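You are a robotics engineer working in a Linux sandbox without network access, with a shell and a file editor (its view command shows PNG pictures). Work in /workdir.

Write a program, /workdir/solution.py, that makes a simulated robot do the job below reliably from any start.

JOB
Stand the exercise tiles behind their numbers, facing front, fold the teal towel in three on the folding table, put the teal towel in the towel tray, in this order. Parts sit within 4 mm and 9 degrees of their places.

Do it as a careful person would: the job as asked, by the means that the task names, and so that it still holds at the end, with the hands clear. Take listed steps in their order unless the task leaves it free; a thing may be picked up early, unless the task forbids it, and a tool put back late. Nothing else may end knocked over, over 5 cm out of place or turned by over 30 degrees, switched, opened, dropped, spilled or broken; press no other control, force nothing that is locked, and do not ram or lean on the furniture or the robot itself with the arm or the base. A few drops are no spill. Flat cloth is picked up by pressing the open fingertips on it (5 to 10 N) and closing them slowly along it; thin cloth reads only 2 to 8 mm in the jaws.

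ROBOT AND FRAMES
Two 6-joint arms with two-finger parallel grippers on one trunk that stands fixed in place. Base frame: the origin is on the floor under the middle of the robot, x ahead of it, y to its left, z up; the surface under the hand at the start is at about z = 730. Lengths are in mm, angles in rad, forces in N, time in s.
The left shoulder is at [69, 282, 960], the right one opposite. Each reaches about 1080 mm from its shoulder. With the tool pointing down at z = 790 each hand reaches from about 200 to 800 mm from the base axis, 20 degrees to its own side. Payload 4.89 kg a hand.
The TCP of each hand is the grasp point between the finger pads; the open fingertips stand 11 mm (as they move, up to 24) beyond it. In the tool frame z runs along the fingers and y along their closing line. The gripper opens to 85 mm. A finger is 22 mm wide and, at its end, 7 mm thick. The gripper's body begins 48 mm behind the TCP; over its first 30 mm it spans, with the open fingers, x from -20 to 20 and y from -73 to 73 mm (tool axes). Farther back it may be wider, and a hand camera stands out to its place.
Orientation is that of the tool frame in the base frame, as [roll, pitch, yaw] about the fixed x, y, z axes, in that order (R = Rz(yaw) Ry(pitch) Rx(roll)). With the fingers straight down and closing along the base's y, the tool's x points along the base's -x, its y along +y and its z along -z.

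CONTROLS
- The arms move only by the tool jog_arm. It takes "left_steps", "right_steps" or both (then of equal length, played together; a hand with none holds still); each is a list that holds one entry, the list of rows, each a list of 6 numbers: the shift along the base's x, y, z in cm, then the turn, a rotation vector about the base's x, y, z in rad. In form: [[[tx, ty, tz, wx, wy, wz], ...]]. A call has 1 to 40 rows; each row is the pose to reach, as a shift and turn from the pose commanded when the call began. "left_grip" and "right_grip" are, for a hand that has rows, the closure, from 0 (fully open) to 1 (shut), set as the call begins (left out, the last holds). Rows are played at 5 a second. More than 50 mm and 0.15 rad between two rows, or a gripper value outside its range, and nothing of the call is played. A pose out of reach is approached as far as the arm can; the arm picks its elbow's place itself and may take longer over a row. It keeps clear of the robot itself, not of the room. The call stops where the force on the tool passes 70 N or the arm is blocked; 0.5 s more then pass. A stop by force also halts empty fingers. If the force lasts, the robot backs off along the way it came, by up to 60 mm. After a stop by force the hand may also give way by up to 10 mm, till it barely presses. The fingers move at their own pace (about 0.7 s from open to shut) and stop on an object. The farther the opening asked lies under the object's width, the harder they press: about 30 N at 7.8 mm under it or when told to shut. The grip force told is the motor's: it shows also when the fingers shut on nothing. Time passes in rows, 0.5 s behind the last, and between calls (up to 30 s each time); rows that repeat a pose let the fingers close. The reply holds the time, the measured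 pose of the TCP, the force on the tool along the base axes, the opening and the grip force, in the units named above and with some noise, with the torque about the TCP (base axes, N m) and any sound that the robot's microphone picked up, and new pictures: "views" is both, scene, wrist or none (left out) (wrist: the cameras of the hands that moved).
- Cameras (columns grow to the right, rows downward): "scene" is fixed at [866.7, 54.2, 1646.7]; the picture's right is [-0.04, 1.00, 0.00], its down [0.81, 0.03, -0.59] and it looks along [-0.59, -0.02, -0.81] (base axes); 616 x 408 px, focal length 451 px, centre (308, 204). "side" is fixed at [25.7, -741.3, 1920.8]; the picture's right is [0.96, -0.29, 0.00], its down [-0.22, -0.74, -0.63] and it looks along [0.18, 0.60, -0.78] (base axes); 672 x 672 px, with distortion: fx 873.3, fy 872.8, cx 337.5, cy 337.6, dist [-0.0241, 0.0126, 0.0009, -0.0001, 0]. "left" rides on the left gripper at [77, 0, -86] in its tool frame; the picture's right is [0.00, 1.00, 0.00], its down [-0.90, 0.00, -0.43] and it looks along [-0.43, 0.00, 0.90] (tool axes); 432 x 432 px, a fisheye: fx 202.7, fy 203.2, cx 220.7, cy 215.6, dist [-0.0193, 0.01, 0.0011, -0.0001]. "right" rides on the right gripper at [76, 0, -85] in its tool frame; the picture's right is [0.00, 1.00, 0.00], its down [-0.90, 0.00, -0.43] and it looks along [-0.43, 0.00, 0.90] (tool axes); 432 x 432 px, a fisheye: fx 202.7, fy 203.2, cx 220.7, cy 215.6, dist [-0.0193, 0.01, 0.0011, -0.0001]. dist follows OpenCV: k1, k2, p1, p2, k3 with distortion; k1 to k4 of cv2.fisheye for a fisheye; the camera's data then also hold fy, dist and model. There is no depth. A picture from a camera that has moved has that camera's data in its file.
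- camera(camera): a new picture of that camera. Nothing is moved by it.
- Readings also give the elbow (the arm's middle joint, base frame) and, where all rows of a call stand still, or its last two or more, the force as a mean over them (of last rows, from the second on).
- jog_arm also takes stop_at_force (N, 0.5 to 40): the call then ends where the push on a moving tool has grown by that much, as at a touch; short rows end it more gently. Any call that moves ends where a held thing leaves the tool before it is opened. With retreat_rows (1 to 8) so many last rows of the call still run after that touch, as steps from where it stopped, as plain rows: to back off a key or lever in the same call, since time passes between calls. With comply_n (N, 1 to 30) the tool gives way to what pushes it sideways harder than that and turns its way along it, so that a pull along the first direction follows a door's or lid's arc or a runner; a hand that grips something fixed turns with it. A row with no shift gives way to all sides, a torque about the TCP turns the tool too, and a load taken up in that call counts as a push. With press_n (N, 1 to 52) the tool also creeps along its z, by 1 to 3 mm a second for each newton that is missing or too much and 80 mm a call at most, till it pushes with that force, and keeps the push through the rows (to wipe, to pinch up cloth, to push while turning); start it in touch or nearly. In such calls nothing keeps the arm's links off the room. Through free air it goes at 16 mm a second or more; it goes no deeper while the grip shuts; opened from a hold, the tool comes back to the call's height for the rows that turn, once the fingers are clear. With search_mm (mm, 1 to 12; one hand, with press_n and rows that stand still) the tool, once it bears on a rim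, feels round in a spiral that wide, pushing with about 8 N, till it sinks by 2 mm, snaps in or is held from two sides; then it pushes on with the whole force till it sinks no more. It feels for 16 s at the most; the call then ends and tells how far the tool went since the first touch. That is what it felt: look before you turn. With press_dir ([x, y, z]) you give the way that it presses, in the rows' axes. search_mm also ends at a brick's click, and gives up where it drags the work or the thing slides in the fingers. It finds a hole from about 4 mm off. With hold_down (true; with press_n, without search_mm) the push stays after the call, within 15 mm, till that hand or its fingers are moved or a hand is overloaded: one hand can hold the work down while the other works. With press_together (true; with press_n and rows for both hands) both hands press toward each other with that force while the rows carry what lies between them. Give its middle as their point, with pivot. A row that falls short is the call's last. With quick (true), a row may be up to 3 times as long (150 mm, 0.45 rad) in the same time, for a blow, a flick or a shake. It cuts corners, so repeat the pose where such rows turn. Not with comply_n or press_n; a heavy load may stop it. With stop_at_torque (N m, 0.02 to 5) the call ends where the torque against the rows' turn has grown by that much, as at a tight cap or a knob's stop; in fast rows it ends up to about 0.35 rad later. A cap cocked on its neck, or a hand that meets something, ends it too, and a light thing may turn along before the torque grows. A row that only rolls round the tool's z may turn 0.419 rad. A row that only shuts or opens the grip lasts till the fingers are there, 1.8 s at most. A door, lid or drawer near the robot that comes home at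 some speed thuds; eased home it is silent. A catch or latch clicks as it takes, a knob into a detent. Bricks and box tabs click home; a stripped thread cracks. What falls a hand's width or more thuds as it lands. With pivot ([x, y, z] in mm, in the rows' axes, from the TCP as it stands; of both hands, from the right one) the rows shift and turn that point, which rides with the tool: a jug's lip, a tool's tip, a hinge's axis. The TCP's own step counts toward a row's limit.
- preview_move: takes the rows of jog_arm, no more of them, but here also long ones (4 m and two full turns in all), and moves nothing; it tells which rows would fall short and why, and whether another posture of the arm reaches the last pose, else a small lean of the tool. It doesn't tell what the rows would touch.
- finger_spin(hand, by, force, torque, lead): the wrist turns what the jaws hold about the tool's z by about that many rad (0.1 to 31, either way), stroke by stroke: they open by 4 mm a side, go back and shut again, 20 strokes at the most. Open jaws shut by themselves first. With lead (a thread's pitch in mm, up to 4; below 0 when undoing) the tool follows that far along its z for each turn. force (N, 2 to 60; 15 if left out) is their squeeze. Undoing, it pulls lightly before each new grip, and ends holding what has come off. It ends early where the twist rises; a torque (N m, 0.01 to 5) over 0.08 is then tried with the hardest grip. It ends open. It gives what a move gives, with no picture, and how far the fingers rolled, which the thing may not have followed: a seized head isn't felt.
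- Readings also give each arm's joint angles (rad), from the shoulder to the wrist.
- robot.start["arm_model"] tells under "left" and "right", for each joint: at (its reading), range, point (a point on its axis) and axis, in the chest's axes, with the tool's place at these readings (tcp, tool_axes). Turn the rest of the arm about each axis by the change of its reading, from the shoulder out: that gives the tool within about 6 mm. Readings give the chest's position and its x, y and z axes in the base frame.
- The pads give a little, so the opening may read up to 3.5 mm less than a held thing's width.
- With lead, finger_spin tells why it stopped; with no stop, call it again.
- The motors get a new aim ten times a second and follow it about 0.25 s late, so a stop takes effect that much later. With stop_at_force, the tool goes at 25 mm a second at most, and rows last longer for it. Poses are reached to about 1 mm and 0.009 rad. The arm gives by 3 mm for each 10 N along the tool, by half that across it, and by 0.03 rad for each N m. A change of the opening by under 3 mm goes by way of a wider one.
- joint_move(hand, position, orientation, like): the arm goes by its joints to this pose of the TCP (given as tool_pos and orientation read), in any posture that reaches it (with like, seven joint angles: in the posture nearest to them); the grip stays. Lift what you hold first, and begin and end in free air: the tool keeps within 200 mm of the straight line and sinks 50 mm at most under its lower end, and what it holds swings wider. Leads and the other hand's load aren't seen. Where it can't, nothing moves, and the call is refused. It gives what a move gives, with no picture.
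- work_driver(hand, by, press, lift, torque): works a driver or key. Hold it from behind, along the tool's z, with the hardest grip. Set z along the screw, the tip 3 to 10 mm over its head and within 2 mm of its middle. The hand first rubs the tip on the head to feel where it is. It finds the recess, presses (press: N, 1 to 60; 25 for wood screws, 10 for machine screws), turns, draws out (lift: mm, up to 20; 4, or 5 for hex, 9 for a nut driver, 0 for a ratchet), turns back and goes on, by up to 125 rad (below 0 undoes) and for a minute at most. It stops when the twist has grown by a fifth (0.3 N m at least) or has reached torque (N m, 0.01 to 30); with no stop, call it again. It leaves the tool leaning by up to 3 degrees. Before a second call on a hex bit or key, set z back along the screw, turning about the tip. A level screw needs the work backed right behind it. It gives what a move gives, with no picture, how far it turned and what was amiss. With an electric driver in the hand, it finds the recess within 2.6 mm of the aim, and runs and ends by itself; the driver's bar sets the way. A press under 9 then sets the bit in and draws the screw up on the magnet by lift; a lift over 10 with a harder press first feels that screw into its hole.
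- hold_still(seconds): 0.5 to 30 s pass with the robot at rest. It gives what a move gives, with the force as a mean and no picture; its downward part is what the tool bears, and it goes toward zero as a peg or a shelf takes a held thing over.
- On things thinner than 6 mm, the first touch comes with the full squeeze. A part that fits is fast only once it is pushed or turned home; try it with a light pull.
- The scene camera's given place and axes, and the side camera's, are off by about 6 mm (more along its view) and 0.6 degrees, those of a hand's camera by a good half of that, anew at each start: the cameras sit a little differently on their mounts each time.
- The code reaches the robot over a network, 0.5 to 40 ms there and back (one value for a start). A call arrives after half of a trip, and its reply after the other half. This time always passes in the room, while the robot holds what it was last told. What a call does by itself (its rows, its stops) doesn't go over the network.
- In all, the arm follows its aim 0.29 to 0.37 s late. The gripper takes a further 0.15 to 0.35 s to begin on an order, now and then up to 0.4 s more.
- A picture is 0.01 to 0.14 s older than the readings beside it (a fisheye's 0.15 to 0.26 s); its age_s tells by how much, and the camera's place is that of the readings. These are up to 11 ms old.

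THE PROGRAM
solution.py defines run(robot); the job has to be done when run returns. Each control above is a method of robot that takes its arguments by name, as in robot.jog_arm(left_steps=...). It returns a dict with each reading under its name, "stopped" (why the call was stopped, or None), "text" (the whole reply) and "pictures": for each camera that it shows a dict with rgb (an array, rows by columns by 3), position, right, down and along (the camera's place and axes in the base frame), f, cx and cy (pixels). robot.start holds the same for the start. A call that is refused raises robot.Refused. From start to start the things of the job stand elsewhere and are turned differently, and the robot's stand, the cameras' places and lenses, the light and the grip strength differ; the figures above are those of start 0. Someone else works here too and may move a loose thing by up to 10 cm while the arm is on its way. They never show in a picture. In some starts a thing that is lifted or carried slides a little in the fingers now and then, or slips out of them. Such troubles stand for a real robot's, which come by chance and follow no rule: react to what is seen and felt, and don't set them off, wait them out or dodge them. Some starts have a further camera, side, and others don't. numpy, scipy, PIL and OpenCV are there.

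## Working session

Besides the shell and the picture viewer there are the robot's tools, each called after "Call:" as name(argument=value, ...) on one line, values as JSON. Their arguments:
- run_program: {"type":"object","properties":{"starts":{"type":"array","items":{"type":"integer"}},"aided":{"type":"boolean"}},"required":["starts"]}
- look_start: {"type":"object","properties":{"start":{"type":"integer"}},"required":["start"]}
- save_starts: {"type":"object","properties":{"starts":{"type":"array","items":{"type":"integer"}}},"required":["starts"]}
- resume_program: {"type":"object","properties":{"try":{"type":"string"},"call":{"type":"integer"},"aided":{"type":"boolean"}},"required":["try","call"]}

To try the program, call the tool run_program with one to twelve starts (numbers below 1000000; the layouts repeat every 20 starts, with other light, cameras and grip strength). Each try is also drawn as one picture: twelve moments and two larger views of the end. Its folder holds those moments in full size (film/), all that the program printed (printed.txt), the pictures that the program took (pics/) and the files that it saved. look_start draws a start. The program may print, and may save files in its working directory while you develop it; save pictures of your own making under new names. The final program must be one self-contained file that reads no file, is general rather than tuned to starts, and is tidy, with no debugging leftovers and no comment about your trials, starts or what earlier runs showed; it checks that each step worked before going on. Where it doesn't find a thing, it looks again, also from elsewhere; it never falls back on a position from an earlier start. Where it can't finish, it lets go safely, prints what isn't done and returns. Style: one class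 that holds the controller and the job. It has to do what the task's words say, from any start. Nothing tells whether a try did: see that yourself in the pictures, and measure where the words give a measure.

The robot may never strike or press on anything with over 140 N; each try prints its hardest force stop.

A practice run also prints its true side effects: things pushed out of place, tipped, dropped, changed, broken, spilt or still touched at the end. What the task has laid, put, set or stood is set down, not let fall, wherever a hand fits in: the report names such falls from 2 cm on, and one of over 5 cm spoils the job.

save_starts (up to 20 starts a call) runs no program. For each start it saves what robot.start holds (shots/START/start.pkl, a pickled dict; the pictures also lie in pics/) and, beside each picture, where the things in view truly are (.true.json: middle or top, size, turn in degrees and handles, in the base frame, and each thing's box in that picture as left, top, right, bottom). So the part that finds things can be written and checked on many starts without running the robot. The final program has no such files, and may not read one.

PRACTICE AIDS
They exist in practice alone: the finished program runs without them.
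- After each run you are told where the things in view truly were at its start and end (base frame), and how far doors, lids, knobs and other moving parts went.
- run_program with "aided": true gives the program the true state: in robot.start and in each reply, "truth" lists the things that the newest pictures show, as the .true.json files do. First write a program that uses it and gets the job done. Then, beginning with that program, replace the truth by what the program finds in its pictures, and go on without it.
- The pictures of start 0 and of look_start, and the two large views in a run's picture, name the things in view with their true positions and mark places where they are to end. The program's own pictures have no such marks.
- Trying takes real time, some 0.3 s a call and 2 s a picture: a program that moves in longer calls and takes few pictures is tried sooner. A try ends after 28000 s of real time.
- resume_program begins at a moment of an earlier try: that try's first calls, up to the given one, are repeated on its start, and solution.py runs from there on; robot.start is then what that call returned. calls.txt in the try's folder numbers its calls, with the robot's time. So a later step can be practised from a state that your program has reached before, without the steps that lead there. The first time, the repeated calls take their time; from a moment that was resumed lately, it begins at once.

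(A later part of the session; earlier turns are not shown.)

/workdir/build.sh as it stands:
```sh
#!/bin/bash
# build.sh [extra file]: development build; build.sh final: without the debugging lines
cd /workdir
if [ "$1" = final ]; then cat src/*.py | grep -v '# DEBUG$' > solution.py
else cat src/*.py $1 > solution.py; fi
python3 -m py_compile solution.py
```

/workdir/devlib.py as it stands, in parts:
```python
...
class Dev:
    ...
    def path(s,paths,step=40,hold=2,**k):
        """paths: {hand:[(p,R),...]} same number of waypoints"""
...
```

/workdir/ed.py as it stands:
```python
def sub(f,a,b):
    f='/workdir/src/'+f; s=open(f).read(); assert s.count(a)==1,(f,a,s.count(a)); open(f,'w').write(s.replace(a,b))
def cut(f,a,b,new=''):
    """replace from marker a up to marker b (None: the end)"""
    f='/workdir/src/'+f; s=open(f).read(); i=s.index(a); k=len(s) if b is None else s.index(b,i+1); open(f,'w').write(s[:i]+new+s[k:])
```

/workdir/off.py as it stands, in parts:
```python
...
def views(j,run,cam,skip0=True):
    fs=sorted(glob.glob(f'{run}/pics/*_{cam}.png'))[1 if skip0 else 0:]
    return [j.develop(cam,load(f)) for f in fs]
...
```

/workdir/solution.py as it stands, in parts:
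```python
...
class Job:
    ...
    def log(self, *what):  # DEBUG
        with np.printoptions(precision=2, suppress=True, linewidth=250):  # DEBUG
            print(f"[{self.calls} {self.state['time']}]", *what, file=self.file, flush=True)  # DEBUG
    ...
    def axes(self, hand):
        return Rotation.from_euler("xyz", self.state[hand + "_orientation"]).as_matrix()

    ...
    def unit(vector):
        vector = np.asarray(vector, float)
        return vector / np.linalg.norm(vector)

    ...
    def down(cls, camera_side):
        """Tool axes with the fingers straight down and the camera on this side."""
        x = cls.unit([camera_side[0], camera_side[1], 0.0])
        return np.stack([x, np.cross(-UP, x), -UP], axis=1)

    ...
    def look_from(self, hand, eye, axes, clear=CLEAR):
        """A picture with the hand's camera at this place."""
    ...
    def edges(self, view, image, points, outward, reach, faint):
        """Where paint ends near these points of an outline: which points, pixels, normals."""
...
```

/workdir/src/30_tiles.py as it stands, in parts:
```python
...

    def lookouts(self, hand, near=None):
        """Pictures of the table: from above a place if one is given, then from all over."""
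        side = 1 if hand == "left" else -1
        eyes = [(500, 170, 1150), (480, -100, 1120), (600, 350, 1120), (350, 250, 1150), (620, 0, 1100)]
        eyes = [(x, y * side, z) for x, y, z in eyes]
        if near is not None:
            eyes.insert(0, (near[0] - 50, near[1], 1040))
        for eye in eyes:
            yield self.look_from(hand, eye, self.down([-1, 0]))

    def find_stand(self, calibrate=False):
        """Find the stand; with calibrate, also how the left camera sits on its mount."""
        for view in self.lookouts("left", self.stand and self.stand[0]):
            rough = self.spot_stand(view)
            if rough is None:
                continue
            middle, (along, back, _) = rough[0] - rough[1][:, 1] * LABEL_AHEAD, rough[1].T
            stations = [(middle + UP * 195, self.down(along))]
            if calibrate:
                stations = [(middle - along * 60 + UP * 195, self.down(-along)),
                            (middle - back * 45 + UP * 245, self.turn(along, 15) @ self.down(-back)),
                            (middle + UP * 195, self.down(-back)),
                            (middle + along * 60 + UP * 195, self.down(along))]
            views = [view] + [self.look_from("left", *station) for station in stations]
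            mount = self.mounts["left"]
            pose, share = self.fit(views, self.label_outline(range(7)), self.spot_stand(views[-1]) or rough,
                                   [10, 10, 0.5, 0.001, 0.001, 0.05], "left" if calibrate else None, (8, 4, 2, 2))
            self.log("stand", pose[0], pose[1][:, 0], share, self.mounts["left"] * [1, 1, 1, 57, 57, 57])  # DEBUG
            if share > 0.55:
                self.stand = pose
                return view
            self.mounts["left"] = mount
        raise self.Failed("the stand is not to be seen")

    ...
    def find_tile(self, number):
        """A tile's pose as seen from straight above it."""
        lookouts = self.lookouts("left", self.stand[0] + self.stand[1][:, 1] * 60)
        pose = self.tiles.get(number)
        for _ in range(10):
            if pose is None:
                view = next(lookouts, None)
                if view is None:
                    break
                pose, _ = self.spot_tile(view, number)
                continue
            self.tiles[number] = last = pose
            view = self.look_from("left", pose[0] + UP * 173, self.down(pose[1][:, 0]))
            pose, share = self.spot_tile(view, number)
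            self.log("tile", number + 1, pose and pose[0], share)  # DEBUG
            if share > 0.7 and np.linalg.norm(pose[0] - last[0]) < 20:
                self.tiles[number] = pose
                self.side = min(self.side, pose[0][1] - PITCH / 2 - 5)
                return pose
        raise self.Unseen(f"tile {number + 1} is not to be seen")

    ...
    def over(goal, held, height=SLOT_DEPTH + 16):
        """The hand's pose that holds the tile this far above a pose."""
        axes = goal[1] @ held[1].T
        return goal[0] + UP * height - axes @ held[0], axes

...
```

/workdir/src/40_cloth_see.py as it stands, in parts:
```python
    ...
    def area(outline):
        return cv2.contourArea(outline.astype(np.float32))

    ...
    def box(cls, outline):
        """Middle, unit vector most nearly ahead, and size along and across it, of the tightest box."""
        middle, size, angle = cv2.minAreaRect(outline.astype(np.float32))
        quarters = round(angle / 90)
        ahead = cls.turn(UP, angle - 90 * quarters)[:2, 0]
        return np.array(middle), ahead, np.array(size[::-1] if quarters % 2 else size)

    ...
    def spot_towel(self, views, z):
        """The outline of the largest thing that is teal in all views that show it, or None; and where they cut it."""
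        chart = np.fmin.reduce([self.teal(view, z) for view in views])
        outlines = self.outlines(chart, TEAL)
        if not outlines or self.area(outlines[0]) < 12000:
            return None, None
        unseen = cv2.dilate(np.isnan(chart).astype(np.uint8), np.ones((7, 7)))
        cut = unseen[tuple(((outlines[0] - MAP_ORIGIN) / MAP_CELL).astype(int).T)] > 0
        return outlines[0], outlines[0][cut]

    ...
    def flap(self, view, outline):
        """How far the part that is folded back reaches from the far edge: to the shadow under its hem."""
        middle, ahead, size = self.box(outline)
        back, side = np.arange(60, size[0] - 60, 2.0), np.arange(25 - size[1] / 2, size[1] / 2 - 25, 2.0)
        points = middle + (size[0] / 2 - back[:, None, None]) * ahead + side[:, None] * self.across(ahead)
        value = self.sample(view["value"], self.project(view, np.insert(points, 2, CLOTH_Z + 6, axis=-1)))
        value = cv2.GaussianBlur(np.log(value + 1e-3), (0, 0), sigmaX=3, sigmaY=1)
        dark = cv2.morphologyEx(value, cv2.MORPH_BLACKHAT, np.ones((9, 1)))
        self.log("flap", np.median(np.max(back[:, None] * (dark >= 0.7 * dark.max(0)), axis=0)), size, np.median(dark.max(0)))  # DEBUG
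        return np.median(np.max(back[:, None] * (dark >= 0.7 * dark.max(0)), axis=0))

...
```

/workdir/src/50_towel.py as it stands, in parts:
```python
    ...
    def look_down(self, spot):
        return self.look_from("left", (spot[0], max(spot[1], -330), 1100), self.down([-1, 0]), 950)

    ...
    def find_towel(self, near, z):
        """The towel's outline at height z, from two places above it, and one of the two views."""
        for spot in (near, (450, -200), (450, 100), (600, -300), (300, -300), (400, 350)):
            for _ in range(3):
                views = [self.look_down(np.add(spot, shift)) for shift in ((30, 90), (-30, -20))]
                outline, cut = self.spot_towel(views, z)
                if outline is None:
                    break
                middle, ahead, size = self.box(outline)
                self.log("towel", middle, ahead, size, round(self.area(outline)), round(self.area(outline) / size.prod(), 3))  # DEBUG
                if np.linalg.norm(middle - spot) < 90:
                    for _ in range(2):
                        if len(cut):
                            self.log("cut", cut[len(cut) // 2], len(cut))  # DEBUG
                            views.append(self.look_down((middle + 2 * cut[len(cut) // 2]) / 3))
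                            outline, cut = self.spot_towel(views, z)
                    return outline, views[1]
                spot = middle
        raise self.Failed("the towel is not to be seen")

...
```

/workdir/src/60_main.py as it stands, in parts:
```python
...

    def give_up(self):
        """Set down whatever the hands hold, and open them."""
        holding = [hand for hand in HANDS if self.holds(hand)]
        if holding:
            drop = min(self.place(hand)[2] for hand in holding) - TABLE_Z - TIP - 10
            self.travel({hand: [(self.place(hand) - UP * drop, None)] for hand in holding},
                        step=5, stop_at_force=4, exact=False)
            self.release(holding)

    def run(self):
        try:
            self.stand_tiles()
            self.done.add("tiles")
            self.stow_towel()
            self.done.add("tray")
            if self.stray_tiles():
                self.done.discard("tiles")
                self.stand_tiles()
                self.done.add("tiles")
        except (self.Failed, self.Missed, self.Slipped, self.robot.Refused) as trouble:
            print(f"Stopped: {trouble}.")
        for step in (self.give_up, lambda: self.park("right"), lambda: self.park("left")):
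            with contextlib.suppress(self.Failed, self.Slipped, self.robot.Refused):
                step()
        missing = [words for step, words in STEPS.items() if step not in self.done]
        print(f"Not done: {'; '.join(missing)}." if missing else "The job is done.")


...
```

```bash
cd /workdir; ./build.sh final; awk 'length>120{print FNR": "$0}' solution.py; python3 - <<'EOF'
import ast,re,collections
src=open('solution.py').read(); t=ast.parse(src)
words=collections.Counter(re.findall(r'\w+',src))
for n in ast.walk(t):
    if isinstance(n,(ast.FunctionDef,ast.ClassDef)) and words[n.name]<2: print('unused def',n.name)
    if isinstance(n,ast.alias) and words[(n.asname or n.name)]<2: print('unused import',n.name)
for n in t.body:
    if isinstance(n,ast.Assign):
        for x in ast.walk(n.targets[0]):
            if isinstance(x,ast.Name) and words[x.id]<2: print('unused const',x.id)
for f in ast.walk(t):
    if isinstance(f,ast.FunctionDef):
        st={x.id for x in ast.walk(f) if isinstance(x,ast.Name) and isinstance(x.ctx,ast.Store)}|{a.arg for a in f.args.args}|{h.name for h in ast.walk(f) if isinstance(h,ast.ExceptHandler) and h.name}
        ld={x.id for x in ast.walk(f) if isinstance(x,ast.Name) and isinstance(x.ctx,ast.Load)}
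        if st-ld-{'_','self'}: print(f.name,st-ld-{'_','self'})
at_s={x.attr for x in ast.walk(t) if isinstance(x,ast.Attribute) and isinstance(x.value,ast.Name) and x.value.id in('self','cls') and isinstance(x.ctx,ast.Store)}
at_l={x.attr for x in ast.walk(t) if isinstance(x,ast.Attribute) and isinstance(x.value,ast.Name) and x.value.id in('self','cls') and isinstance(x.ctx,ast.Load)}
defs={n.name for n in ast.walk(t) if isinstance(n,(ast.FunctionDef,ast.ClassDef))}
print('stored unused',at_s-at_l,'undefined',at_l-at_s-defs)
EOF
grep -n -E "DEBUG|truth|open\(|\.log\(|print\(" solution.py; grep -n "#" solution.py | cut -c1-150; grep -n -B1 -A1 -E '^\s*$' solution.py | awk 'BEGIN{p=0}{if($0~/^[0-9]+:$/){if(p)print "double blank", $0; p=1}else p=0}'; grep -c ' $' solution.py
```

```text
547:         return np.linalg.norm(pose[0] - place) < 6 and Rotation.from_matrix(pose[1] @ axes.T).magnitude() < np.radians(9)
797:             tip = anchors[0] + edges[0] * np.linalg.lstsq(np.transpose(edges), anchors[1] - anchors[0], rcond=None)[0][0]
924:                  if np.linalg.norm(left["tip"] - right["tip"]) > 190 and self.unit(left["tip"] - right["tip"])[1] > -0.4]
unused def __init__
find_towel {'size', 'ahead'}
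stored unused set() undefined set()
480:        grey = np.log(self.sample(view["rgb"].mean(-1) + 1, self.project(view, place + np.array(face) @ axes.T)))
840:        value = cv2.GaussianBlur(np.log(value + 1e-3), (0, 0), sigmaX=3, sigmaY=1)
1228:            print(f"Stopped: {trouble}.")
1233:        print(f"Not done: {'; '.join(missing)}." if missing else "The job is done.")
21:CLEAR = TABLE_Z + 135  # a hand this high passes over all that stands on the table
23:# Left arm: its base axis at shoulder height; the wrist's offsets back from the TCP, sideways and inward.
27:# Gripper, in its tool frame.
32:# Tiles and stand. Their frames: x along the row from 1 to 7, y to the back, z up.
33:COLOURS = (  # hue, its spread, least saturation, least chroma
44:# Towel and tray.
46:TEAL = 0.27  # the towel's least saturation
48:BITE, JAWS = 36.0, 46.0  # a pinch at an edge: the cloth that it takes in, and its opening
49:STACK_BITE, STACK_JAWS = 45.0, 56.0  # the same for three layers
50:SHORT_SPAN = WIDTH + 20  # hands that get farther apart hold more than a short edge
51:MARGIN = 14.0  # from a corner to the pinch
52:CLOTH_Z, STACK_Z = TABLE_Z + 4, TABLE_Z + 12  # the top of one layer, and of three
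54:FREE_DEPTH, FREE_WIDTH = 465.0, 690.0  # the clear part of the table, from its near edge and from the tray
91:    # ------------------------------------------------------------------ arms
269:    # ------------------------------------------------------------------ pictures
280:        glare = np.clip((picture["rgb"][..., 0] - 225.0) / 30, 0, 1)  # orange looks yellow where red is cut off
412:    # ------------------------------------------------------------------ stand and tiles in pictures
504:    # ------------------------------------------------------------------ tiles
666:                self.move("left", self.place("left") + UP * 30, step=15, rest=3)  # the neighbour hides the foot
748:    # ------------------------------------------------------------------ towel and tray in pictures
870:    # ------------------------------------------------------------------ towel
1137:            leader = "left" if self.holds("left") else "right"  # the loose end has to trail
1206:    # ------------------------------------------------------------------ the whole job
double blank 58:
double blank 1235:
0
```

```bash
cd /workdir; cat > /tmp/ed8.py <<'EOF'
import sys; sys.path.insert(0,'/workdir')
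from ed import *
sub('30_tiles.py','''        return np.linalg.norm(pose[0] - place) < 6 and Rotation.from_matrix(pose[1] @ axes.T).magnitude() < np.radians(9)
''','''        turned = np.degrees(Rotation.from_matrix(pose[1] @ axes.T).magnitude())
        return np.linalg.norm(pose[0] - place) < 6 and turned < 9
''')
sub('40_cloth_see.py','''            tip = anchors[0] + edges[0] * np.linalg.lstsq(np.transpose(edges), anchors[1] - anchors[0], rcond=None)[0][0]
''','''            meet = np.linalg.lstsq(np.transpose(edges), anchors[1] - anchors[0], rcond=None)[0][0]
            tip = anchors[0] + edges[0] * meet
''')
sub('50_towel.py','''                 if np.linalg.norm(left["tip"] - right["tip"]) > 190 and self.unit(left["tip"] - right["tip"])[1] > -0.4]
''','''                 if np.linalg.norm(left["tip"] - right["tip"]) > 190
                 and self.unit(left["tip"] - right["tip"])[1] > -0.4]
''')
cut('30_tiles.py','    def lookouts(','    def find_stand(','''    def lookouts(self, near=None):
        """Pictures of the table: from above a place if one is given, then from all over."""
        eyes = [(500, 170, 1150), (480, -100, 1120), (600, 350, 1120), (350, 250, 1150), (620, 0, 1100)]
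        if near is not None:
            eyes.insert(0, (near[0] - 50, near[1], 1040))
        for eye in eyes:
            yield self.look_from("left", eye, self.down([-1, 0]))

''')
sub('30_tiles.py','self.lookouts("left", self.stand and','self.lookouts(self.stand and')
sub('30_tiles.py','self.lookouts("left", self.stand[0] +','self.lookouts(self.stand[0] +')
sub('40_cloth_see.py','            return None, None\n','            return None, ()\n')
cut('50_towel.py','                middle, ahead, size = self.box(outline)\n                self.log("towel"','                spot = middle\n','''                middle = self.box(outline)[0]
                self.log("towel", *self.box(outline), round(self.area(outline)), round(self.area(outline) / self.box(outline)[2].prod(), 3))  # DEBUG
                if np.linalg.norm(middle - spot) < 90:
                    while len(cut) and len(views) < 4:
                        self.log("cut", cut[len(cut) // 2], len(cut))  # DEBUG
                        views.append(self.look_down((middle + 2 * cut[len(cut) // 2]) / 3))
                        outline, cut = self.spot_towel(views, z)
                    if outline is not None:
                        return outline, views[1]
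''')
sub('60_main.py','def give_up(self):','def empty_hands(self):')
sub('60_main.py','(self.give_up, lambda','(self.empty_hands, lambda')
sub('60_main.py','''        except (self.Failed, self.Missed, self.Slipped, self.robot.Refused) as trouble:
''','''        except Exception as trouble:  # whatever went wrong, the hands still have to let go
            self.log(__import__("traceback").format_exc())  # DEBUG
''')
EOF
python3 /tmp/ed8.py; ./build.sh final; awk 'length>120{print FNR": "$0}' solution.py; cp solution.py keep/final_043.py; cp -r src keep/src_043; sed -n '/def find_towel/,/def bed/p' solution.py; tail -36 solution.py
```

```text
    def find_towel(self, near, z):
        """The towel's outline at height z, from two places above it, and one of the two views."""
        for spot in (near, (450, -200), (450, 100), (600, -300), (300, -300), (400, 350)):
            for _ in range(3):
                views = [self.look_down(np.add(spot, shift)) for shift in ((30, 90), (-30, -20))]
                outline, cut = self.spot_towel(views, z)
                if outline is None:
                    break
                middle = self.box(outline)[0]
                if np.linalg.norm(middle - spot) < 90:
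                    while len(cut) and len(views) < 4:
                        views.append(self.look_down((middle + 2 * cut[len(cut) // 2]) / 3))
                        outline, cut = self.spot_towel(views, z)
                    if outline is not None:
                        return outline, views[1]
                spot = middle
        raise self.Failed("the towel is not to be seen")

    def bed(self):
                self.stay([other], 4, opening=34)
                with contextlib.suppress(self.Slipped):
                    return self.draw_out(hand)
        return self.release()
    # ------------------------------------------------------------------ the whole job

    def empty_hands(self):
        """Set down whatever the hands hold, and open them."""
        holding = [hand for hand in HANDS if self.holds(hand)]
        if holding:
            drop = min(self.place(hand)[2] for hand in holding) - TABLE_Z - TIP - 10
            self.travel({hand: [(self.place(hand) - UP * drop, None)] for hand in holding},
                        step=5, stop_at_force=4, exact=False)
            self.release(holding)

    def run(self):
        try:
            self.stand_tiles()
            self.done.add("tiles")
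            self.stow_towel()
            self.done.add("tray")
            if self.stray_tiles():
                self.done.discard("tiles")
                self.stand_tiles()
                self.done.add("tiles")
        except Exception as trouble:  # whatever went wrong, the hands still have to let go
            print(f"Stopped: {trouble}.")
        for step in (self.empty_hands, lambda: self.park("right"), lambda: self.park("left")):
            with contextlib.suppress(self.Failed, self.Slipped, self.robot.Refused):
                step()
        missing = [words for step, words in STEPS.items() if step not in self.done]
        print(f"Not done: {'; '.join(missing)}." if missing else "The job is done.")


def run(robot):
    Job(robot).run()
```

Call:
run_program(starts=[1001,1023,1045,1068,1090,1112,1133,1155,1176,1198,1219,1234])

```text
start 1001: the program ran to its end; ended at 430 s after 242 calls; force stops 0; side effects: none; picture: runs/043_start1001/film.png
truly, at the start (base frame, mm): exercise stand middle [521.0, 149.0, 743.0], turned -94.0 degrees; exercise tile middle [617.0, 86.0, 777.0], turned -89.0 degrees; exercise tile middle [620.0, -20.0, 777.0], turned -89.0 degrees; exercise tile middle [612.0, 298.0, 777.0], turned -89.0 degrees; exercise tile middle [618.0, 33.0, 777.0], turned -89.0 degrees; exercise tile middle [613.0, 245.0, 777.0], turned -89.0 degrees; exercise tile middle [616.0, 139.0, 777.0], turned -89.0 degrees; exercise tile middle [614.0, 192.0, 777.0], turned -89.0 degrees; teal towel middle [351.0, -201.0, 750.0], its own corners [[349.0, -227.0, 733.0], [418.0, -303.0, 737.0], [436.0, -81.0, 743.0], [172.0, -141.0, 733.0]], 33% lying open; folding table top [585.0, -345.0, 730.0], turned -90.0 degrees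; towel tray top [345.0, 175.0, 735.0], turned -90.0 degrees; press cap middle [688.0, 455.0, 738.0], turned -90.0 degrees; press cap middle [736.0, 455.0, 738.0], turned -90.0 degrees; thumb nut middle [637.0, 455.0, 737.0], turned -90.0 degrees; thumb nut middle [583.0, 455.0, 737.0], turned -90.0 degrees; keeper strip middle [600.0, 514.0, 746.0], turned -90.0 degrees
truly, at the end (base frame, mm): exercise stand middle [521.0, 148.0, 743.0], turned -94.0 degrees; exercise tile middle [534.0, 306.0, 777.0], turned -94.0 degrees; exercise tile middle [532.0, 253.0, 777.0], turned -94.0 degrees; exercise tile middle [529.0, 201.0, 777.0], turned -94.0 degrees; exercise tile middle [526.0, 147.0, 777.0], turned -93.0 degrees; exercise tile middle [523.0, 96.0, 777.0], turned -94.0 degrees; exercise tile middle [518.0, 42.0, 777.0], turned -94.0 degrees; exercise tile middle [515.0, -11.0, 777.0], turned -93.0 degrees; teal towel middle [345.0, 179.0, 744.0], its own corners [[284.0, 40.0, 758.0], [282.0, 323.0, 746.0], [423.0, 324.0, 752.0], [425.0, 34.0, 752.0]], 34% lying open; folding table top [585.0, -345.0, 730.0], turned -90.0 degrees; towel tray top [345.0, 175.0, 735.0], turned -90.0 degrees; thumb nut middle [475.0, 455.0, 737.0], turned -90.0 degrees; thumb nut middle [529.0, 455.0, 737.0], turned -90.0 degrees; keeper strip middle [600.0, 562.0, 746.0], turned -90.0 degrees; keeper strip middle [600.0, 514.0, 746.0], turned -90.0 degrees; keeper strip middle [600.0, 610.0, 746.0], turned -90.0 degrees
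The job is done.

start 1023: the program ran to its end; ended at 564 s after 287 calls; force stops 0; side effects: none; picture: runs/043_start1023/film.png
truly, at the start (base frame, mm): exercise stand middle [513.0, 123.0, 743.0], turned -89.0 degrees; exercise tile middle [632.0, 87.0, 777.0], turned -88.0 degrees; exercise tile middle [635.0, -19.0, 777.0], turned -88.0 degrees; exercise tile middle [625.0, 298.0, 777.0], turned -88.0 degrees; exercise tile middle [633.0, 34.0, 777.0], turned -88.0 degrees; exercise tile middle [626.0, 245.0, 777.0], turned -88.0 degrees; exercise tile middle [630.0, 140.0, 777.0], turned -88.0 degrees; exercise tile middle [628.0, 193.0, 777.0], turned -88.0 degrees; teal towel middle [351.0, -201.0, 750.0], its own corners [[349.0, -227.0, 733.0], [418.0, -302.0, 737.0], [436.0, -81.0, 743.0], [172.0, -141.0, 733.0]], 33% lying open; folding table top [585.0, -345.0, 730.0], turned -90.0 degrees; towel tray top [345.0, 175.0, 735.0], turned -90.0 degrees; purple shorts middle [800.0, -357.0, 768.0], its own corners (two of the hem, then the upper outer ends) [[756.0, -343.0, 736.0], [756.0, -473.0, 736.0], [860.0, -479.0, 741.0], [896.0, -333.0, 737.0]], the middle of its top edge [816.0, -433.0, 736.0], 18% lying open; wash basket middle [816.0, -228.0, 772.0], turned -94.0 degrees; thumb nut middle [583.0, 455.0, 737.0], turned -90.0 degrees; thumb nut middle [637.0, 455.0, 737.0], turned -90.0 degrees; thumb nut middle [529.0, 455.0, 737.0], turned -90.0 degrees
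truly, at the end (base frame, mm): exercise stand middle [513.0, 122.0, 743.0], turned -89.0 degrees; exercise tile middle [515.0, 280.0, 777.0], turned -90.0 degrees; exercise tile middle [516.0, 227.0, 777.0], turned -90.0 degrees; exercise tile middle [516.0, 174.0, 777.0], turned -90.0 degrees; exercise tile middle [516.0, 122.0, 777.0], turned -90.0 degrees; exercise tile middle [517.0, 69.0, 777.0], turned -90.0 degrees; exercise tile middle [518.0, 15.0, 777.0], turned -89.0 degrees; exercise tile middle [519.0, -38.0, 777.0], turned -89.0 degrees; teal towel middle [346.0, 176.0, 746.0], its own corners [[294.0, 46.0, 761.0], [292.0, 332.0, 744.0], [419.0, 318.0, 759.0], [417.0, 30.0, 742.0]], 32% lying open; folding table top [585.0, -345.0, 730.0], turned -90.0 degrees; towel tray top [345.0, 175.0, 735.0], turned -90.0 degrees; thumb nut middle [475.0, 455.0, 737.0], turned -90.0 degrees; thumb nut middle [529.0, 455.0, 737.0], turned -90.0 degrees; keeper strip middle [600.0, 562.0, 746.0], turned -90.0 degrees; keeper strip middle [600.0, 514.0, 746.0], turned -90.0 degrees; keeper strip middle [600.0, 610.0, 746.0], turned -90.0 degrees
The job is done.

start 1045: the program ran to its end; ended at 452 s after 245 calls; force stops 0; side effects: none; picture: runs/043_start1045/film.png
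truly, at the start (base frame, mm): exercise stand middle [520.0, 167.0, 743.0], turned -91.0 degrees; exercise tile middle [600.0, 117.0, 777.0], turned -90.0 degrees; exercise tile middle [601.0, 11.0, 777.0], turned -90.0 degrees; exercise tile middle [599.0, 329.0, 777.0], turned -90.0 degrees; exercise tile middle [601.0, 64.0, 777.0], turned -90.0 degrees; exercise tile middle [599.0, 276.0, 777.0], turned -90.0 degrees; exercise tile middle [600.0, 170.0, 777.0], turned -90.0 degrees; exercise tile middle [600.0, 223.0, 777.0], turned -90.0 degrees; teal towel middle [351.0, -201.0, 750.0], its own corners [[349.0, -227.0, 733.0], [418.0, -303.0, 737.0], [436.0, -81.0, 743.0], [172.0, -141.0, 733.0]], 33% lying open; folding table top [585.0, -345.0, 730.0], turned -90.0 degrees; towel tray top [345.0, 175.0, 735.0], turned -90.0 degrees; wash basket middle [823.0, -269.0, 772.0], turned -88.0 degrees; tile holder middle [596.0, 170.0, 743.0], turned -90.0 degrees; purple shorts middle [822.0, -399.0, 768.0], its own corners (two of the hem, then the upper outer ends) [[776.0, -390.0, 736.0], [790.0, -520.0, 736.0], [895.0, -514.0, 741.0], [914.0, -365.0, 737.0]], the middle of its top edge [845.0, -473.0, 736.0], 18% lying open; towel tray middle [345.0, 175.0, 745.0], turned -90.0 degrees; thumb nut middle [529.0, 455.0, 737.0], turned -90.0 degrees
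truly, at the end (base frame, mm): exercise stand middle [520.0, 167.0, 743.0], turned -91.0 degrees; exercise tile middle [527.0, 325.0, 777.0], turned -91.0 degrees; exercise tile middle [527.0, 272.0, 777.0], turned -91.0 degrees; exercise tile middle [525.0, 219.0, 777.0], turned -91.0 degrees; exercise tile middle [525.0, 166.0, 777.0], turned -91.0 degrees; exercise tile middle [524.0, 113.0, 777.0], turned -91.0 degrees; exercise tile middle [523.0, 60.0, 777.0], turned -91.0 degrees; exercise tile middle [522.0, 7.0, 777.0], turned -91.0 degrees; teal towel middle [349.0, 179.0, 744.0], its own corners [[289.0, 40.0, 760.0], [289.0, 326.0, 744.0], [427.0, 325.0, 745.0], [428.0, 34.0, 747.0]], 35% lying open; folding table top [585.0, -345.0, 730.0], turned -90.0 degrees; towel tray top [345.0, 175.0, 735.0], turned -90.0 degrees; thumb nut middle [475.0, 455.0, 737.0], turned -90.0 degrees; thumb nut middle [529.0, 455.0, 737.0], turned -90.0 degrees; keeper strip middle [600.0, 562.0, 746.0], turned -90.0 degrees; keeper strip middle [600.0, 514.0, 746.0], turned -90.0 degrees; keeper strip middle [600.0, 610.0, 746.0], turned -90.0 degrees
The job is done.

start 1068: the program ran to its end; ended at 456 s after 246 calls; force stops 0; side effects: none; picture: runs/043_start1068/film.png
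truly, at the start (base frame, mm): exercise stand middle [566.0, 155.0, 743.0], turned -90.0 degrees; exercise tile middle [663.0, 108.0, 777.0], turned -94.0 degrees; exercise tile middle [655.0, 2.0, 777.0], turned -94.0 degrees; exercise tile middle [679.0, 319.0, 777.0], turned -94.0 degrees; exercise tile middle [659.0, 55.0, 777.0], turned -94.0 degrees; exercise tile middle [675.0, 266.0, 777.0], turned -94.0 degrees; exercise tile middle [667.0, 160.0, 777.0], turned -94.0 degrees; exercise tile middle [671.0, 213.0, 777.0], turned -94.0 degrees; teal towel middle [401.0, -201.0, 750.0], its own corners [[399.0, -227.0, 733.0], [468.0, -302.0, 737.0], [486.0, -81.0, 743.0], [222.0, -141.0, 733.0]], 33% lying open; folding table top [635.0, -345.0, 730.0], turned -90.0 degrees; towel tray top [395.0, 175.0, 735.0], turned -90.0 degrees; tile holder middle [663.0, 161.0, 743.0], turned -94.0 degrees; wash basket middle [884.0, -284.0, 772.0], turned -87.0 degrees; purple shorts middle [884.0, -414.0, 768.0], its own corners (two of the hem, then the upper outer ends) [[838.0, -405.0, 736.0], [853.0, -535.0, 736.0], [958.0, -528.0, 741.0], [976.0, -379.0, 737.0]], the middle of its top edge [908.0, -488.0, 736.0], 18% lying open; thumb nut middle [633.0, 455.0, 737.0], turned -90.0 degrees; thumb nut middle [687.0, 455.0, 737.0], turned -90.0 degrees
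truly, at the end (base frame, mm): exercise stand middle [565.0, 154.0, 743.0], turned -90.0 degrees; exercise tile middle [568.0, 312.0, 777.0], turned -90.0 degrees; exercise tile middle [568.0, 259.0, 777.0], turned -90.0 degrees; exercise tile middle [569.0, 206.0, 777.0], turned -90.0 degrees; exercise tile middle [568.0, 153.0, 777.0], turned -90.0 degrees; exercise tile middle [569.0, 100.0, 777.0], turned -90.0 degrees; exercise tile middle [569.0, 47.0, 777.0], turned -90.0 degrees; exercise tile middle [570.0, -4.0, 777.0], turned -90.0 degrees; teal towel middle [391.0, 179.0, 745.0], its own corners [[344.0, 49.0, 753.0], [331.0, 330.0, 743.0], [472.0, 322.0, 761.0], [472.0, 35.0, 759.0]], 34% lying open; folding table top [635.0, -345.0, 730.0], turned -90.0 degrees; towel tray top [395.0, 175.0, 735.0], turned -90.0 degrees; thumb nut middle [525.0, 455.0, 737.0], turned -90.0 degrees; thumb nut middle [579.0, 455.0, 737.0], turned -90.0 degrees; keeper strip middle [650.0, 562.0, 746.0], turned -90.0 degrees; keeper strip middle [650.0, 514.0, 746.0], turned -90.0 degrees; keeper strip middle [650.0, 610.0, 746.0], turned -90.0 degrees
The job is done.

start 1090: the program ran to its end; ended at 457 s after 242 calls; force stops 0; side effects: none; picture: runs/043_start1090/film.png
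truly, at the start (base frame, mm): exercise stand middle [528.0, -19.0, 743.0], turned -87.0 degrees; exercise tile middle [644.0, 59.0, 777.0], turned -93.0 degrees; exercise tile middle [639.0, -47.0, 777.0], turned -93.0 degrees; exercise tile middle [654.0, 271.0, 777.0], turned -93.0 degrees; exercise tile middle [641.0, 6.0, 777.0], turned -93.0 degrees; exercise tile middle [651.0, 218.0, 777.0], turned -93.0 degrees; exercise tile middle [646.0, 112.0, 777.0], turned -93.0 degrees; exercise tile middle [649.0, 165.0, 777.0], turned -93.0 degrees; teal towel middle [351.0, -251.0, 750.0], its own corners [[349.0, -277.0, 733.0], [418.0, -352.0, 737.0], [436.0, -131.0, 743.0], [172.0, -191.0, 733.0]], 33% lying open; folding table top [585.0, -395.0, 730.0], turned -90.0 degrees; towel tray top [345.0, 125.0, 735.0], turned -90.0 degrees; tile holder middle [642.0, 112.0, 743.0], turned -93.0 degrees; purple shorts middle [819.0, -402.0, 768.0], its own corners (two of the hem, then the upper outer ends) [[774.0, -391.0, 736.0], [784.0, -521.0, 736.0], [888.0, -519.0, 741.0], [913.0, -371.0, 737.0]], the middle of its top edge [840.0, -477.0, 736.0], 18% lying open; towel tray middle [345.0, 125.0, 745.0], turned -90.0 degrees; thumb nut middle [529.0, 405.0, 737.0], turned -90.0 degrees; thumb nut middle [475.0, 405.0, 737.0], turned -90.0 degrees
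truly, at the end (base frame, mm): exercise stand middle [528.0, -19.0, 743.0], turned -87.0 degrees; exercise tile middle [522.0, 139.0, 777.0], turned -87.0 degrees; exercise tile middle [527.0, 86.0, 777.0], turned -87.0 degrees; exercise tile middle [530.0, 34.0, 777.0], turned -87.0 degrees; exercise tile middle [533.0, -19.0, 777.0], turned -87.0 degrees; exercise tile middle [536.0, -73.0, 777.0], turned -87.0 degrees; exercise tile middle [539.0, -125.0, 777.0], turned -87.0 degrees; exercise tile middle [542.0, -178.0, 777.0], turned -87.0 degrees; teal towel middle [345.0, 133.0, 745.0], its own corners [[302.0, -3.0, 751.0], [279.0, 284.0, 744.0], [424.0, 276.0, 753.0], [425.0, -14.0, 764.0]], 34% lying open; folding table top [585.0, -395.0, 730.0], turned -90.0 degrees; towel tray top [345.0, 125.0, 735.0], turned -90.0 degrees; keeper strip middle [600.0, 560.0, 746.0], turned -90.0 degrees; keeper strip middle [600.0, 512.0, 746.0], turned -90.0 degrees; thumb nut middle [475.0, 405.0, 737.0], turned -90.0 degrees; side rail middle [600.0, 605.0, 747.0], turned -90.0 degrees; keeper strip middle [600.0, 464.0, 746.0], turned -90.0 degrees
The job is done.

start 1112: the program ran to its end; ended at 453 s after 247 calls; force stops 0; side effects: none; picture: runs/043_start1112/film.png
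truly, at the start (base frame, mm): exercise stand middle [525.0, 190.0, 743.0], turned -84.0 degrees; exercise tile middle [629.0, 183.0, 777.0], turned -89.0 degrees; exercise tile middle [632.0, 77.0, 777.0], turned -89.0 degrees; exercise tile middle [624.0, 395.0, 777.0], turned -89.0 degrees; exercise tile middle [631.0, 130.0, 777.0], turned -89.0 degrees; exercise tile middle [626.0, 342.0, 777.0], turned -89.0 degrees; exercise tile middle [628.0, 236.0, 777.0], turned -89.0 degrees; exercise tile middle [627.0, 289.0, 777.0], turned -89.0 degrees; teal towel middle [351.0, -101.0, 750.0], its own corners [[349.0, -127.0, 733.0], [418.0, -203.0, 737.0], [436.0, 19.0, 743.0], [172.0, -41.0, 733.0]], 33% lying open; folding table top [585.0, -245.0, 730.0], turned -90.0 degrees; towel tray top [345.0, 275.0, 735.0], turned -90.0 degrees; tile holder middle [624.0, 236.0, 743.0], turned -89.0 degrees; thumb nut middle [529.0, 555.0, 737.0], turned -90.0 degrees; wash basket middle [806.0, -127.0, 772.0], turned -89.0 degrees; thumb nut middle [583.0, 555.0, 737.0], turned -90.0 degrees; thumb nut middle [475.0, 555.0, 737.0], turned -90.0 degrees
truly, at the end (base frame, mm): exercise stand middle [525.0, 190.0, 743.0], turned -84.0 degrees; exercise tile middle [513.0, 349.0, 777.0], turned -84.0 degrees; exercise tile middle [518.0, 296.0, 777.0], turned -84.0 degrees; exercise tile middle [524.0, 242.0, 777.0], turned -84.0 degrees; exercise tile middle [530.0, 190.0, 777.0], turned -84.0 degrees; exercise tile middle [536.0, 138.0, 777.0], turned -84.0 degrees; exercise tile middle [541.0, 84.0, 777.0], turned -84.0 degrees; exercise tile middle [546.0, 32.0, 777.0], turned -84.0 degrees; teal towel middle [345.0, 273.0, 744.0], its own corners [[281.0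, 130.0, 748.0], [282.0, 419.0, 745.0], [422.0, 421.0, 754.0], [425.0, 128.0, 746.0]], 34% lying open; folding table top [585.0, -245.0, 730.0], turned -90.0 degrees; towel tray top [345.0, 275.0, 735.0], turned -90.0 degrees; thumb nut middle [475.0, 555.0, 737.0], turned -90.0 degrees; thumb nut middle [529.0, 555.0, 737.0], turned -90.0 degrees; thumb nut middle [583.0, 555.0, 737.0], turned -90.0 degrees; keeper strip middle [600.0, 614.0, 746.0], turned -90.0 degrees; stopwatch middle [601.0, -630.0, 739.0], turned -82.0 degrees
The job is done.

start 1133: the program ran to its end; ended at 460 s after 249 calls; force stops 0; side effects: none; picture: runs/043_start1133/film.png
truly, at the start (base frame, mm): exercise stand middle [516.0, 255.0, 743.0], turned -90.0 degrees; exercise tile middle [594.0, 175.0, 777.0], turned -91.0 degrees; exercise tile middle [592.0, 69.0, 777.0], turned -91.0 degrees; exercise tile middle [598.0, 387.0, 777.0], turned -91.0 degrees; exercise tile middle [593.0, 122.0, 777.0], turned -91.0 degrees; exercise tile middle [597.0, 334.0, 777.0], turned -91.0 degrees; exercise tile middle [595.0, 228.0, 777.0], turned -91.0 degrees; exercise tile middle [596.0, 281.0, 777.0], turned -91.0 degrees; teal towel middle [351.0, -101.0, 750.0], its own corners [[349.0, -127.0, 733.0], [418.0, -203.0, 737.0], [436.0, 19.0, 743.0], [172.0, -41.0, 733.0]], 33% lying open; folding table top [585.0, -245.0, 730.0], turned -90.0 degrees; towel tray top [345.0, 275.0, 735.0], turned -90.0 degrees; wash basket middle [796.0, -154.0, 772.0], turned -90.0 degrees; thumb nut middle [583.0, 555.0, 737.0], turned -90.0 degrees; thumb nut middle [529.0, 555.0, 737.0], turned -90.0 degrees; thumb nut middle [637.0, 555.0, 737.0], turned -90.0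 degrees; purple shorts middle [789.0, -283.0, 768.0], its own corners (two of the hem, then the upper outer ends) [[744.0, -272.0, 736.0], [752.0, -402.0, 736.0], [856.0, -401.0, 741.0], [883.0, -253.0, 737.0]], the middle of its top edge [809.0, -359.0, 736.0], 18% lying open
truly, at the end (base frame, mm): exercise stand middle [516.0, 254.0, 743.0], turned -90.0 degrees; exercise tile middle [520.0, 413.0, 777.0], turned -90.0 degrees; exercise tile middle [520.0, 361.0, 777.0], turned -90.0 degrees; exercise tile middle [520.0, 307.0, 777.0], turned -90.0 degrees; exercise tile middle [519.0, 254.0, 777.0], turned -90.0 degrees; exercise tile middle [520.0, 202.0, 777.0], turned -90.0 degrees; exercise tile middle [519.0, 148.0, 777.0], turned -90.0 degrees; exercise tile middle [519.0, 95.0, 777.0], turned -90.0 degrees; teal towel middle [346.0, 275.0, 744.0], its own corners [[282.0, 129.0, 746.0], [280.0, 420.0, 745.0], [424.0, 421.0, 749.0], [424.0, 127.0, 750.0]], 34% lying open; folding table top [585.0, -245.0, 730.0], turned -90.0 degrees; towel tray top [345.0, 275.0, 735.0], turned -90.0 degrees; thumb nut middle [475.0, 555.0, 737.0], turned -90.0 degrees; thumb nut middle [529.0, 555.0, 737.0], turned -90.0 degrees; thumb nut middle [583.0, 555.0, 737.0], turned -90.0 degrees; keeper strip middle [600.0, 614.0, 746.0], turned -90.0 degrees; stopwatch middle [601.0, -630.0, 739.0], turned -82.0 degrees
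The job is done.

start 1155: the program ran to its end; ended at 446 s after 239 calls; force stops 0; side effects: none; picture: runs/043_start1155/film.png
truly, at the start (base frame, mm): exercise stand middle [533.0, 212.0, 743.0], turned -92.0 degrees; exercise tile middle [618.0, 198.0, 777.0], turned -90.0 degrees; exercise tile middle [618.0, 92.0, 777.0], turned -90.0 degrees; exercise tile middle [617.0, 410.0, 777.0], turned -90.0 degrees; exercise tile middle [618.0, 145.0, 777.0], turned -90.0 degrees; exercise tile middle [618.0, 357.0, 777.0], turned -90.0 degrees; exercise tile middle [618.0, 251.0, 777.0], turned -90.0 degrees; exercise tile middle [618.0, 304.0, 777.0], turned -90.0 degrees; teal towel middle [351.0, -101.0, 750.0], its own corners [[349.0, -127.0, 733.0], [418.0, -203.0, 737.0], [436.0, 19.0, 743.0], [172.0, -41.0, 733.0]], 33% lying open; folding table top [585.0, -245.0, 730.0], turned -90.0 degrees; towel tray top [345.0, 275.0, 735.0], turned -90.0 degrees; wash basket middle [799.0, -163.0, 772.0], turned -92.0 degrees; thumb nut middle [529.0, 555.0, 737.0], turned -90.0 degrees; thumb nut middle [583.0, 555.0, 737.0], turned -90.0 degrees; thumb nut middle [475.0, 555.0, 737.0], turned -90.0 degrees; thumb nut middle [637.0, 555.0, 737.0], turned -90.0 degrees
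truly, at the end (base frame, mm): exercise stand middle [533.0, 212.0, 743.0], turned -92.0 degrees; exercise tile middle [542.0, 370.0, 777.0], turned -92.0 degrees; exercise tile middle [540.0, 317.0, 777.0], turned -92.0 degrees; exercise tile middle [538.0, 265.0, 777.0], turned -92.0 degrees; exercise tile middle [537.0, 211.0, 777.0], turned -92.0 degrees; exercise tile middle [535.0, 158.0, 777.0], turned -92.0 degrees; exercise tile middle [534.0, 105.0, 777.0], turned -92.0 degrees; exercise tile middle [531.0, 53.0, 777.0], turned -92.0 degrees; teal towel middle [345.0, 274.0, 744.0], its own corners [[281.0, 127.0, 746.0], [280.0, 416.0, 746.0], [422.0, 421.0, 748.0], [425.0, 128.0, 748.0]], 33% lying open; folding table top [585.0, -245.0, 730.0], turned -90.0 degrees; towel tray top [345.0, 275.0, 735.0], turned -90.0 degrees; thumb nut middle [475.0, 555.0, 737.0], turned -90.0 degrees; thumb nut middle [529.0, 555.0, 737.0], turned -90.0 degrees; thumb nut middle [583.0, 555.0, 737.0], turned -90.0 degrees; keeper strip middle [600.0, 614.0, 746.0], turned -90.0 degrees; stopwatch middle [601.0, -630.0, 739.0], turned -82.0 degrees
The job is done.

start 1176: the program ran to its end; ended at 459 s after 249 calls; force stops 0; side effects: none; picture: runs/043_start1176/film.png
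truly, at the start (base frame, mm): exercise stand middle [628.0, 86.0, 743.0], turned -85.0 degrees; exercise tile middle [723.0, 84.0, 777.0], turned -91.0 degrees; exercise tile middle [721.0, -22.0, 777.0], turned -91.0 degrees; exercise tile middle [727.0, 296.0, 777.0], turned -91.0 degrees; exercise tile middle [722.0, 31.0, 777.0], turned -91.0 degrees; exercise tile middle [726.0, 243.0, 777.0], turned -91.0 degrees; exercise tile middle [724.0, 137.0, 777.0], turned -91.0 degrees; exercise tile middle [725.0, 190.0, 777.0], turned -91.0 degrees; teal towel middle [451.0, -201.0, 750.0], its own corners [[449.0, -227.0, 733.0], [518.0, -303.0, 737.0], [536.0, -81.0, 743.0], [272.0, -141.0, 733.0]], 33% lying open; folding table top [685.0, -345.0, 730.0], turned -90.0 degrees; towel tray top [445.0, 175.0, 735.0], turned -90.0 degrees; tile holder middle [720.0, 138.0, 743.0], turned -91.0 degrees; towel tray middle [445.0, 175.0, 745.0], turned -90.0 degrees; thumb nut middle [683.0, 455.0, 737.0], turned -90.0 degrees; thumb nut middle [629.0, 455.0, 737.0], turned -90.0 degrees; thumb nut middle [737.0, 455.0, 737.0], turned -90.0 degrees
truly, at the end (base frame, mm): exercise stand middle [628.0, 84.0, 743.0], turned -85.0 degrees; exercise tile middle [618.0, 242.0, 777.0], turned -85.0 degrees; exercise tile middle [621.0, 189.0, 777.0], turned -85.0 degrees; exercise tile middle [627.0, 137.0, 777.0], turned -85.0 degrees; exercise tile middle [631.0, 84.0, 777.0], turned -85.0 degrees; exercise tile middle [636.0, 31.0, 777.0], turned -85.0 degrees; exercise tile middle [641.0, -22.0, 777.0], turned -85.0 degrees; exercise tile middle [645.0, -75.0, 777.0], turned -85.0 degrees; teal towel middle [449.0, 174.0, 744.0], its own corners [[381.0, 29.0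, 747.0], [388.0, 317.0, 749.0], [527.0, 323.0, 751.0], [527.0, 28.0, 747.0]], 36% lying open; folding table top [685.0, -345.0, 730.0], turned -90.0 degrees; towel tray top [445.0, 175.0, 735.0], turned -90.0 degrees; thumb nut middle [575.0, 455.0, 737.0], turned -90.0 degrees; thumb nut middle [629.0, 455.0, 737.0], turned -90.0 degrees; keeper strip middle [700.0, 562.0, 746.0], turned -90.0 degrees; keeper strip middle [700.0, 514.0, 746.0], turned -90.0 degrees; thumb nut middle [683.0, 455.0, 737.0], turned -90.0 degrees
The job is done.

start 1198: the program ran to its end; ended at 442 s after 246 calls; force stops 0; side effects: none; picture: runs/043_start1198/film.png
truly, at the start (base frame, mm): exercise stand middle [527.0, 274.0, 743.0], turned -93.0 degrees; exercise tile middle [620.0, 202.0, 777.0], turned -90.0 degrees; exercise tile middle [620.0, 96.0, 777.0], turned -90.0 degrees; exercise tile middle [620.0, 414.0, 777.0], turned -90.0 degrees; exercise tile middle [620.0, 149.0, 777.0], turned -90.0 degrees; exercise tile middle [620.0, 361.0, 777.0], turned -90.0 degrees; exercise tile middle [620.0, 255.0, 777.0], turned -90.0 degrees; exercise tile middle [620.0, 308.0, 777.0], turned -90.0 degrees; teal towel middle [351.0, -101.0, 750.0], its own corners [[349.0, -127.0, 733.0], [418.0, -203.0, 737.0], [436.0, 19.0, 743.0], [172.0, -41.0, 733.0]], 33% lying open; folding table top [585.0, -245.0, 730.0], turned -90.0 degrees; towel tray top [345.0, 275.0, 735.0], turned -90.0 degrees; thumb nut middle [529.0, 555.0, 737.0], turned -90.0 degrees; thumb nut middle [475.0, 555.0, 737.0], turned -90.0 degrees; tile holder middle [616.0, 255.0, 743.0], turned -90.0 degrees; thumb nut middle [583.0, 555.0, 737.0], turned -90.0 degrees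; thumb nut middle [637.0, 555.0, 737.0], turned -90.0 degrees
truly, at the end (base frame, mm): exercise stand middle [527.0, 273.0, 743.0], turned -93.0 degrees; exercise tile middle [539.0, 431.0, 777.0], turned -93.0 degrees; exercise tile middle [536.0, 378.0, 777.0], turned -93.0 degrees; exercise tile middle [533.0, 325.0, 777.0], turned -93.0 degrees; exercise tile middle [531.0, 272.0, 777.0], turned -93.0 degrees; exercise tile middle [528.0, 219.0, 777.0], turned -93.0 degrees; exercise tile middle [526.0, 166.0, 777.0], turned -93.0 degrees; exercise tile middle [523.0, 113.0, 777.0], turned -93.0 degrees; teal towel middle [347.0, 276.0, 744.0], its own corners [[284.0, 129.0, 745.0], [286.0, 420.0, 747.0], [427.0, 421.0, 744.0], [425.0, 129.0, 750.0]], 36% lying open; folding table top [585.0, -245.0, 730.0], turned -90.0 degrees; towel tray top [345.0, 275.0, 735.0], turned -90.0 degrees; thumb nut middle [475.0, 555.0, 737.0], turned -90.0 degrees; thumb nut middle [529.0, 555.0, 737.0], turned -90.0 degrees; thumb nut middle [583.0, 555.0, 737.0], turned -90.0 degrees; keeper strip middle [600.0, 614.0, 746.0], turned -90.0 degrees; stopwatch middle [601.0, -630.0, 739.0], turned -82.0 degrees
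The job is done.

start 1219: the program ran to its end; ended at 458 s after 251 calls; force stops 0; side effects: none; picture: runs/043_start1219/film.png
truly, at the start (base frame, mm): exercise stand middle [514.0, 265.0, 743.0], turned -91.0 degrees; exercise tile middle [619.0, 174.0, 777.0], turned -85.0 degrees; exercise tile middle [628.0, 68.0, 777.0], turned -85.0 degrees; exercise tile middle [602.0, 385.0, 777.0], turned -85.0 degrees; exercise tile middle [624.0, 121.0, 777.0], turned -85.0 degrees; exercise tile middle [607.0, 332.0, 777.0], turned -85.0 degrees; exercise tile middle [615.0, 227.0, 777.0], turned -85.0 degrees; exercise tile middle [611.0, 279.0, 777.0], turned -85.0 degrees; teal towel middle [351.0, -101.0, 750.0], its own corners [[349.0, -127.0, 733.0], [418.0, -203.0, 737.0], [436.0, 19.0, 743.0], [172.0, -41.0, 733.0]], 33% lying open; folding table top [585.0, -245.0, 730.0], turned -90.0 degrees; towel tray top [345.0, 275.0, 735.0], turned -90.0 degrees; press cap middle [688.0, 555.0, 738.0], turned -90.0 degrees; thumb nut middle [637.0, 555.0, 737.0], turned -90.0 degrees; press cap middle [736.0, 555.0, 738.0], turned -90.0 degrees; tile holder middle [611.0, 226.0, 743.0], turned -85.0 degrees; thumb nut middle [583.0, 555.0, 737.0], turned -90.0 degrees
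truly, at the end (base frame, mm): exercise stand middle [514.0, 264.0, 743.0], turned -91.0 degrees; exercise tile middle [520.0, 422.0, 777.0], turned -91.0 degrees; exercise tile middle [518.0, 370.0, 777.0], turned -91.0 degrees; exercise tile middle [518.0, 317.0, 777.0], turned -91.0 degrees; exercise tile middle [517.0, 264.0, 777.0], turned -91.0 degrees; exercise tile middle [517.0, 210.0, 777.0], turned -91.0 degrees; exercise tile middle [517.0, 158.0, 777.0], turned -91.0 degrees; exercise tile middle [516.0, 104.0, 777.0], turned -91.0 degrees; teal towel middle [346.0, 274.0, 744.0], its own corners [[283.0, 131.0, 745.0], [282.0, 418.0, 745.0], [421.0, 421.0, 752.0], [425.0, 127.0, 748.0]], 34% lying open; folding table top [585.0, -245.0, 730.0], turned -90.0 degrees; towel tray top [345.0, 275.0, 735.0], turned -90.0 degrees; thumb nut middle [475.0, 555.0, 737.0], turned -90.0 degrees; thumb nut middle [529.0, 555.0, 737.0], turned -90.0 degrees; thumb nut middle [583.0, 555.0, 737.0], turned -90.0 degrees; keeper strip middle [600.0, 614.0, 746.0], turned -90.0 degrees; stopwatch middle [601.0, -630.0, 739.0], turned -82.0 degrees
The job is done.

start 1234: the program ran to its end; ended at 450 s after 245 calls; force stops 0; side effects: none; picture: runs/043_start1234/film.png
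truly, at the start (base frame, mm): exercise stand middle [517.0, 223.0, 743.0], turned -92.0 degrees; exercise tile middle [619.0, 195.0, 777.0], turned -87.0 degrees; exercise tile middle [624.0, 89.0, 777.0], turned -87.0 degrees; exercise tile middle [608.0, 407.0, 777.0], turned -87.0 degrees; exercise tile middle [621.0, 142.0, 777.0], turned -87.0 degrees; exercise tile middle [611.0, 354.0, 777.0], turned -87.0 degrees; exercise tile middle [616.0, 248.0, 777.0], turned -87.0 degrees; exercise tile middle [613.0, 301.0, 777.0], turned -87.0 degrees; teal towel middle [351.0, -101.0, 750.0], its own corners [[349.0, -127.0, 733.0], [418.0, -202.0, 737.0], [436.0, 19.0, 743.0], [172.0, -41.0, 733.0]], 33% lying open; folding table top [585.0, -245.0, 730.0], turned -90.0 degrees; towel tray top [345.0, 275.0, 735.0], turned -90.0 degrees; wash basket middle [799.0, -117.0, 772.0], turned -88.0 degrees; purple shorts middle [797.0, -247.0, 768.0], its own corners (two of the hem, then the upper outer ends) [[752.0, -237.0, 736.0], [765.0, -367.0, 736.0], [869.0, -362.0, 741.0], [890.0, -213.0, 737.0]], the middle of its top edge [820.0, -321.0, 736.0], 18% lying open; thumb nut middle [583.0, 555.0, 737.0], turned -90.0 degrees; thumb nut middle [637.0, 555.0, 737.0], turned -90.0 degrees; tile holder middle [612.0, 248.0, 743.0], turned -87.0 degrees
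truly, at the end (base frame, mm): exercise stand middle [517.0, 223.0, 743.0], turned -92.0 degrees; exercise tile middle [526.0, 381.0, 777.0], turned -92.0 degrees; exercise tile middle [524.0, 328.0, 777.0], turned -92.0 degrees; exercise tile middle [522.0, 275.0, 777.0], turned -92.0 degrees; exercise tile middle [521.0, 222.0, 777.0], turned -92.0 degrees; exercise tile middle [520.0, 169.0, 777.0], turned -92.0 degrees; exercise tile middle [517.0, 116.0, 777.0], turned -92.0 degrees; exercise tile middle [516.0, 63.0, 777.0], turned -92.0 degrees; teal towel middle [346.0, 280.0, 744.0], its own corners [[280.0, 137.0, 744.0], [283.0, 421.0, 743.0], [421.0, 423.0, 753.0], [418.0, 132.0, 743.0]], 33% lying open; folding table top [585.0, -245.0, 730.0], turned -90.0 degrees; towel tray top [345.0, 275.0, 735.0], turned -90.0 degrees; thumb nut middle [475.0, 555.0, 737.0], turned -90.0 degrees; thumb nut middle [529.0, 555.0, 737.0], turned -90.0 degrees; thumb nut middle [583.0, 555.0, 737.0], turned -90.0 degrees; keeper strip middle [600.0, 614.0, 746.0], turned -90.0 degrees; stopwatch middle [601.0, -630.0, 739.0], turned -82.0 degrees
The job is done.
```

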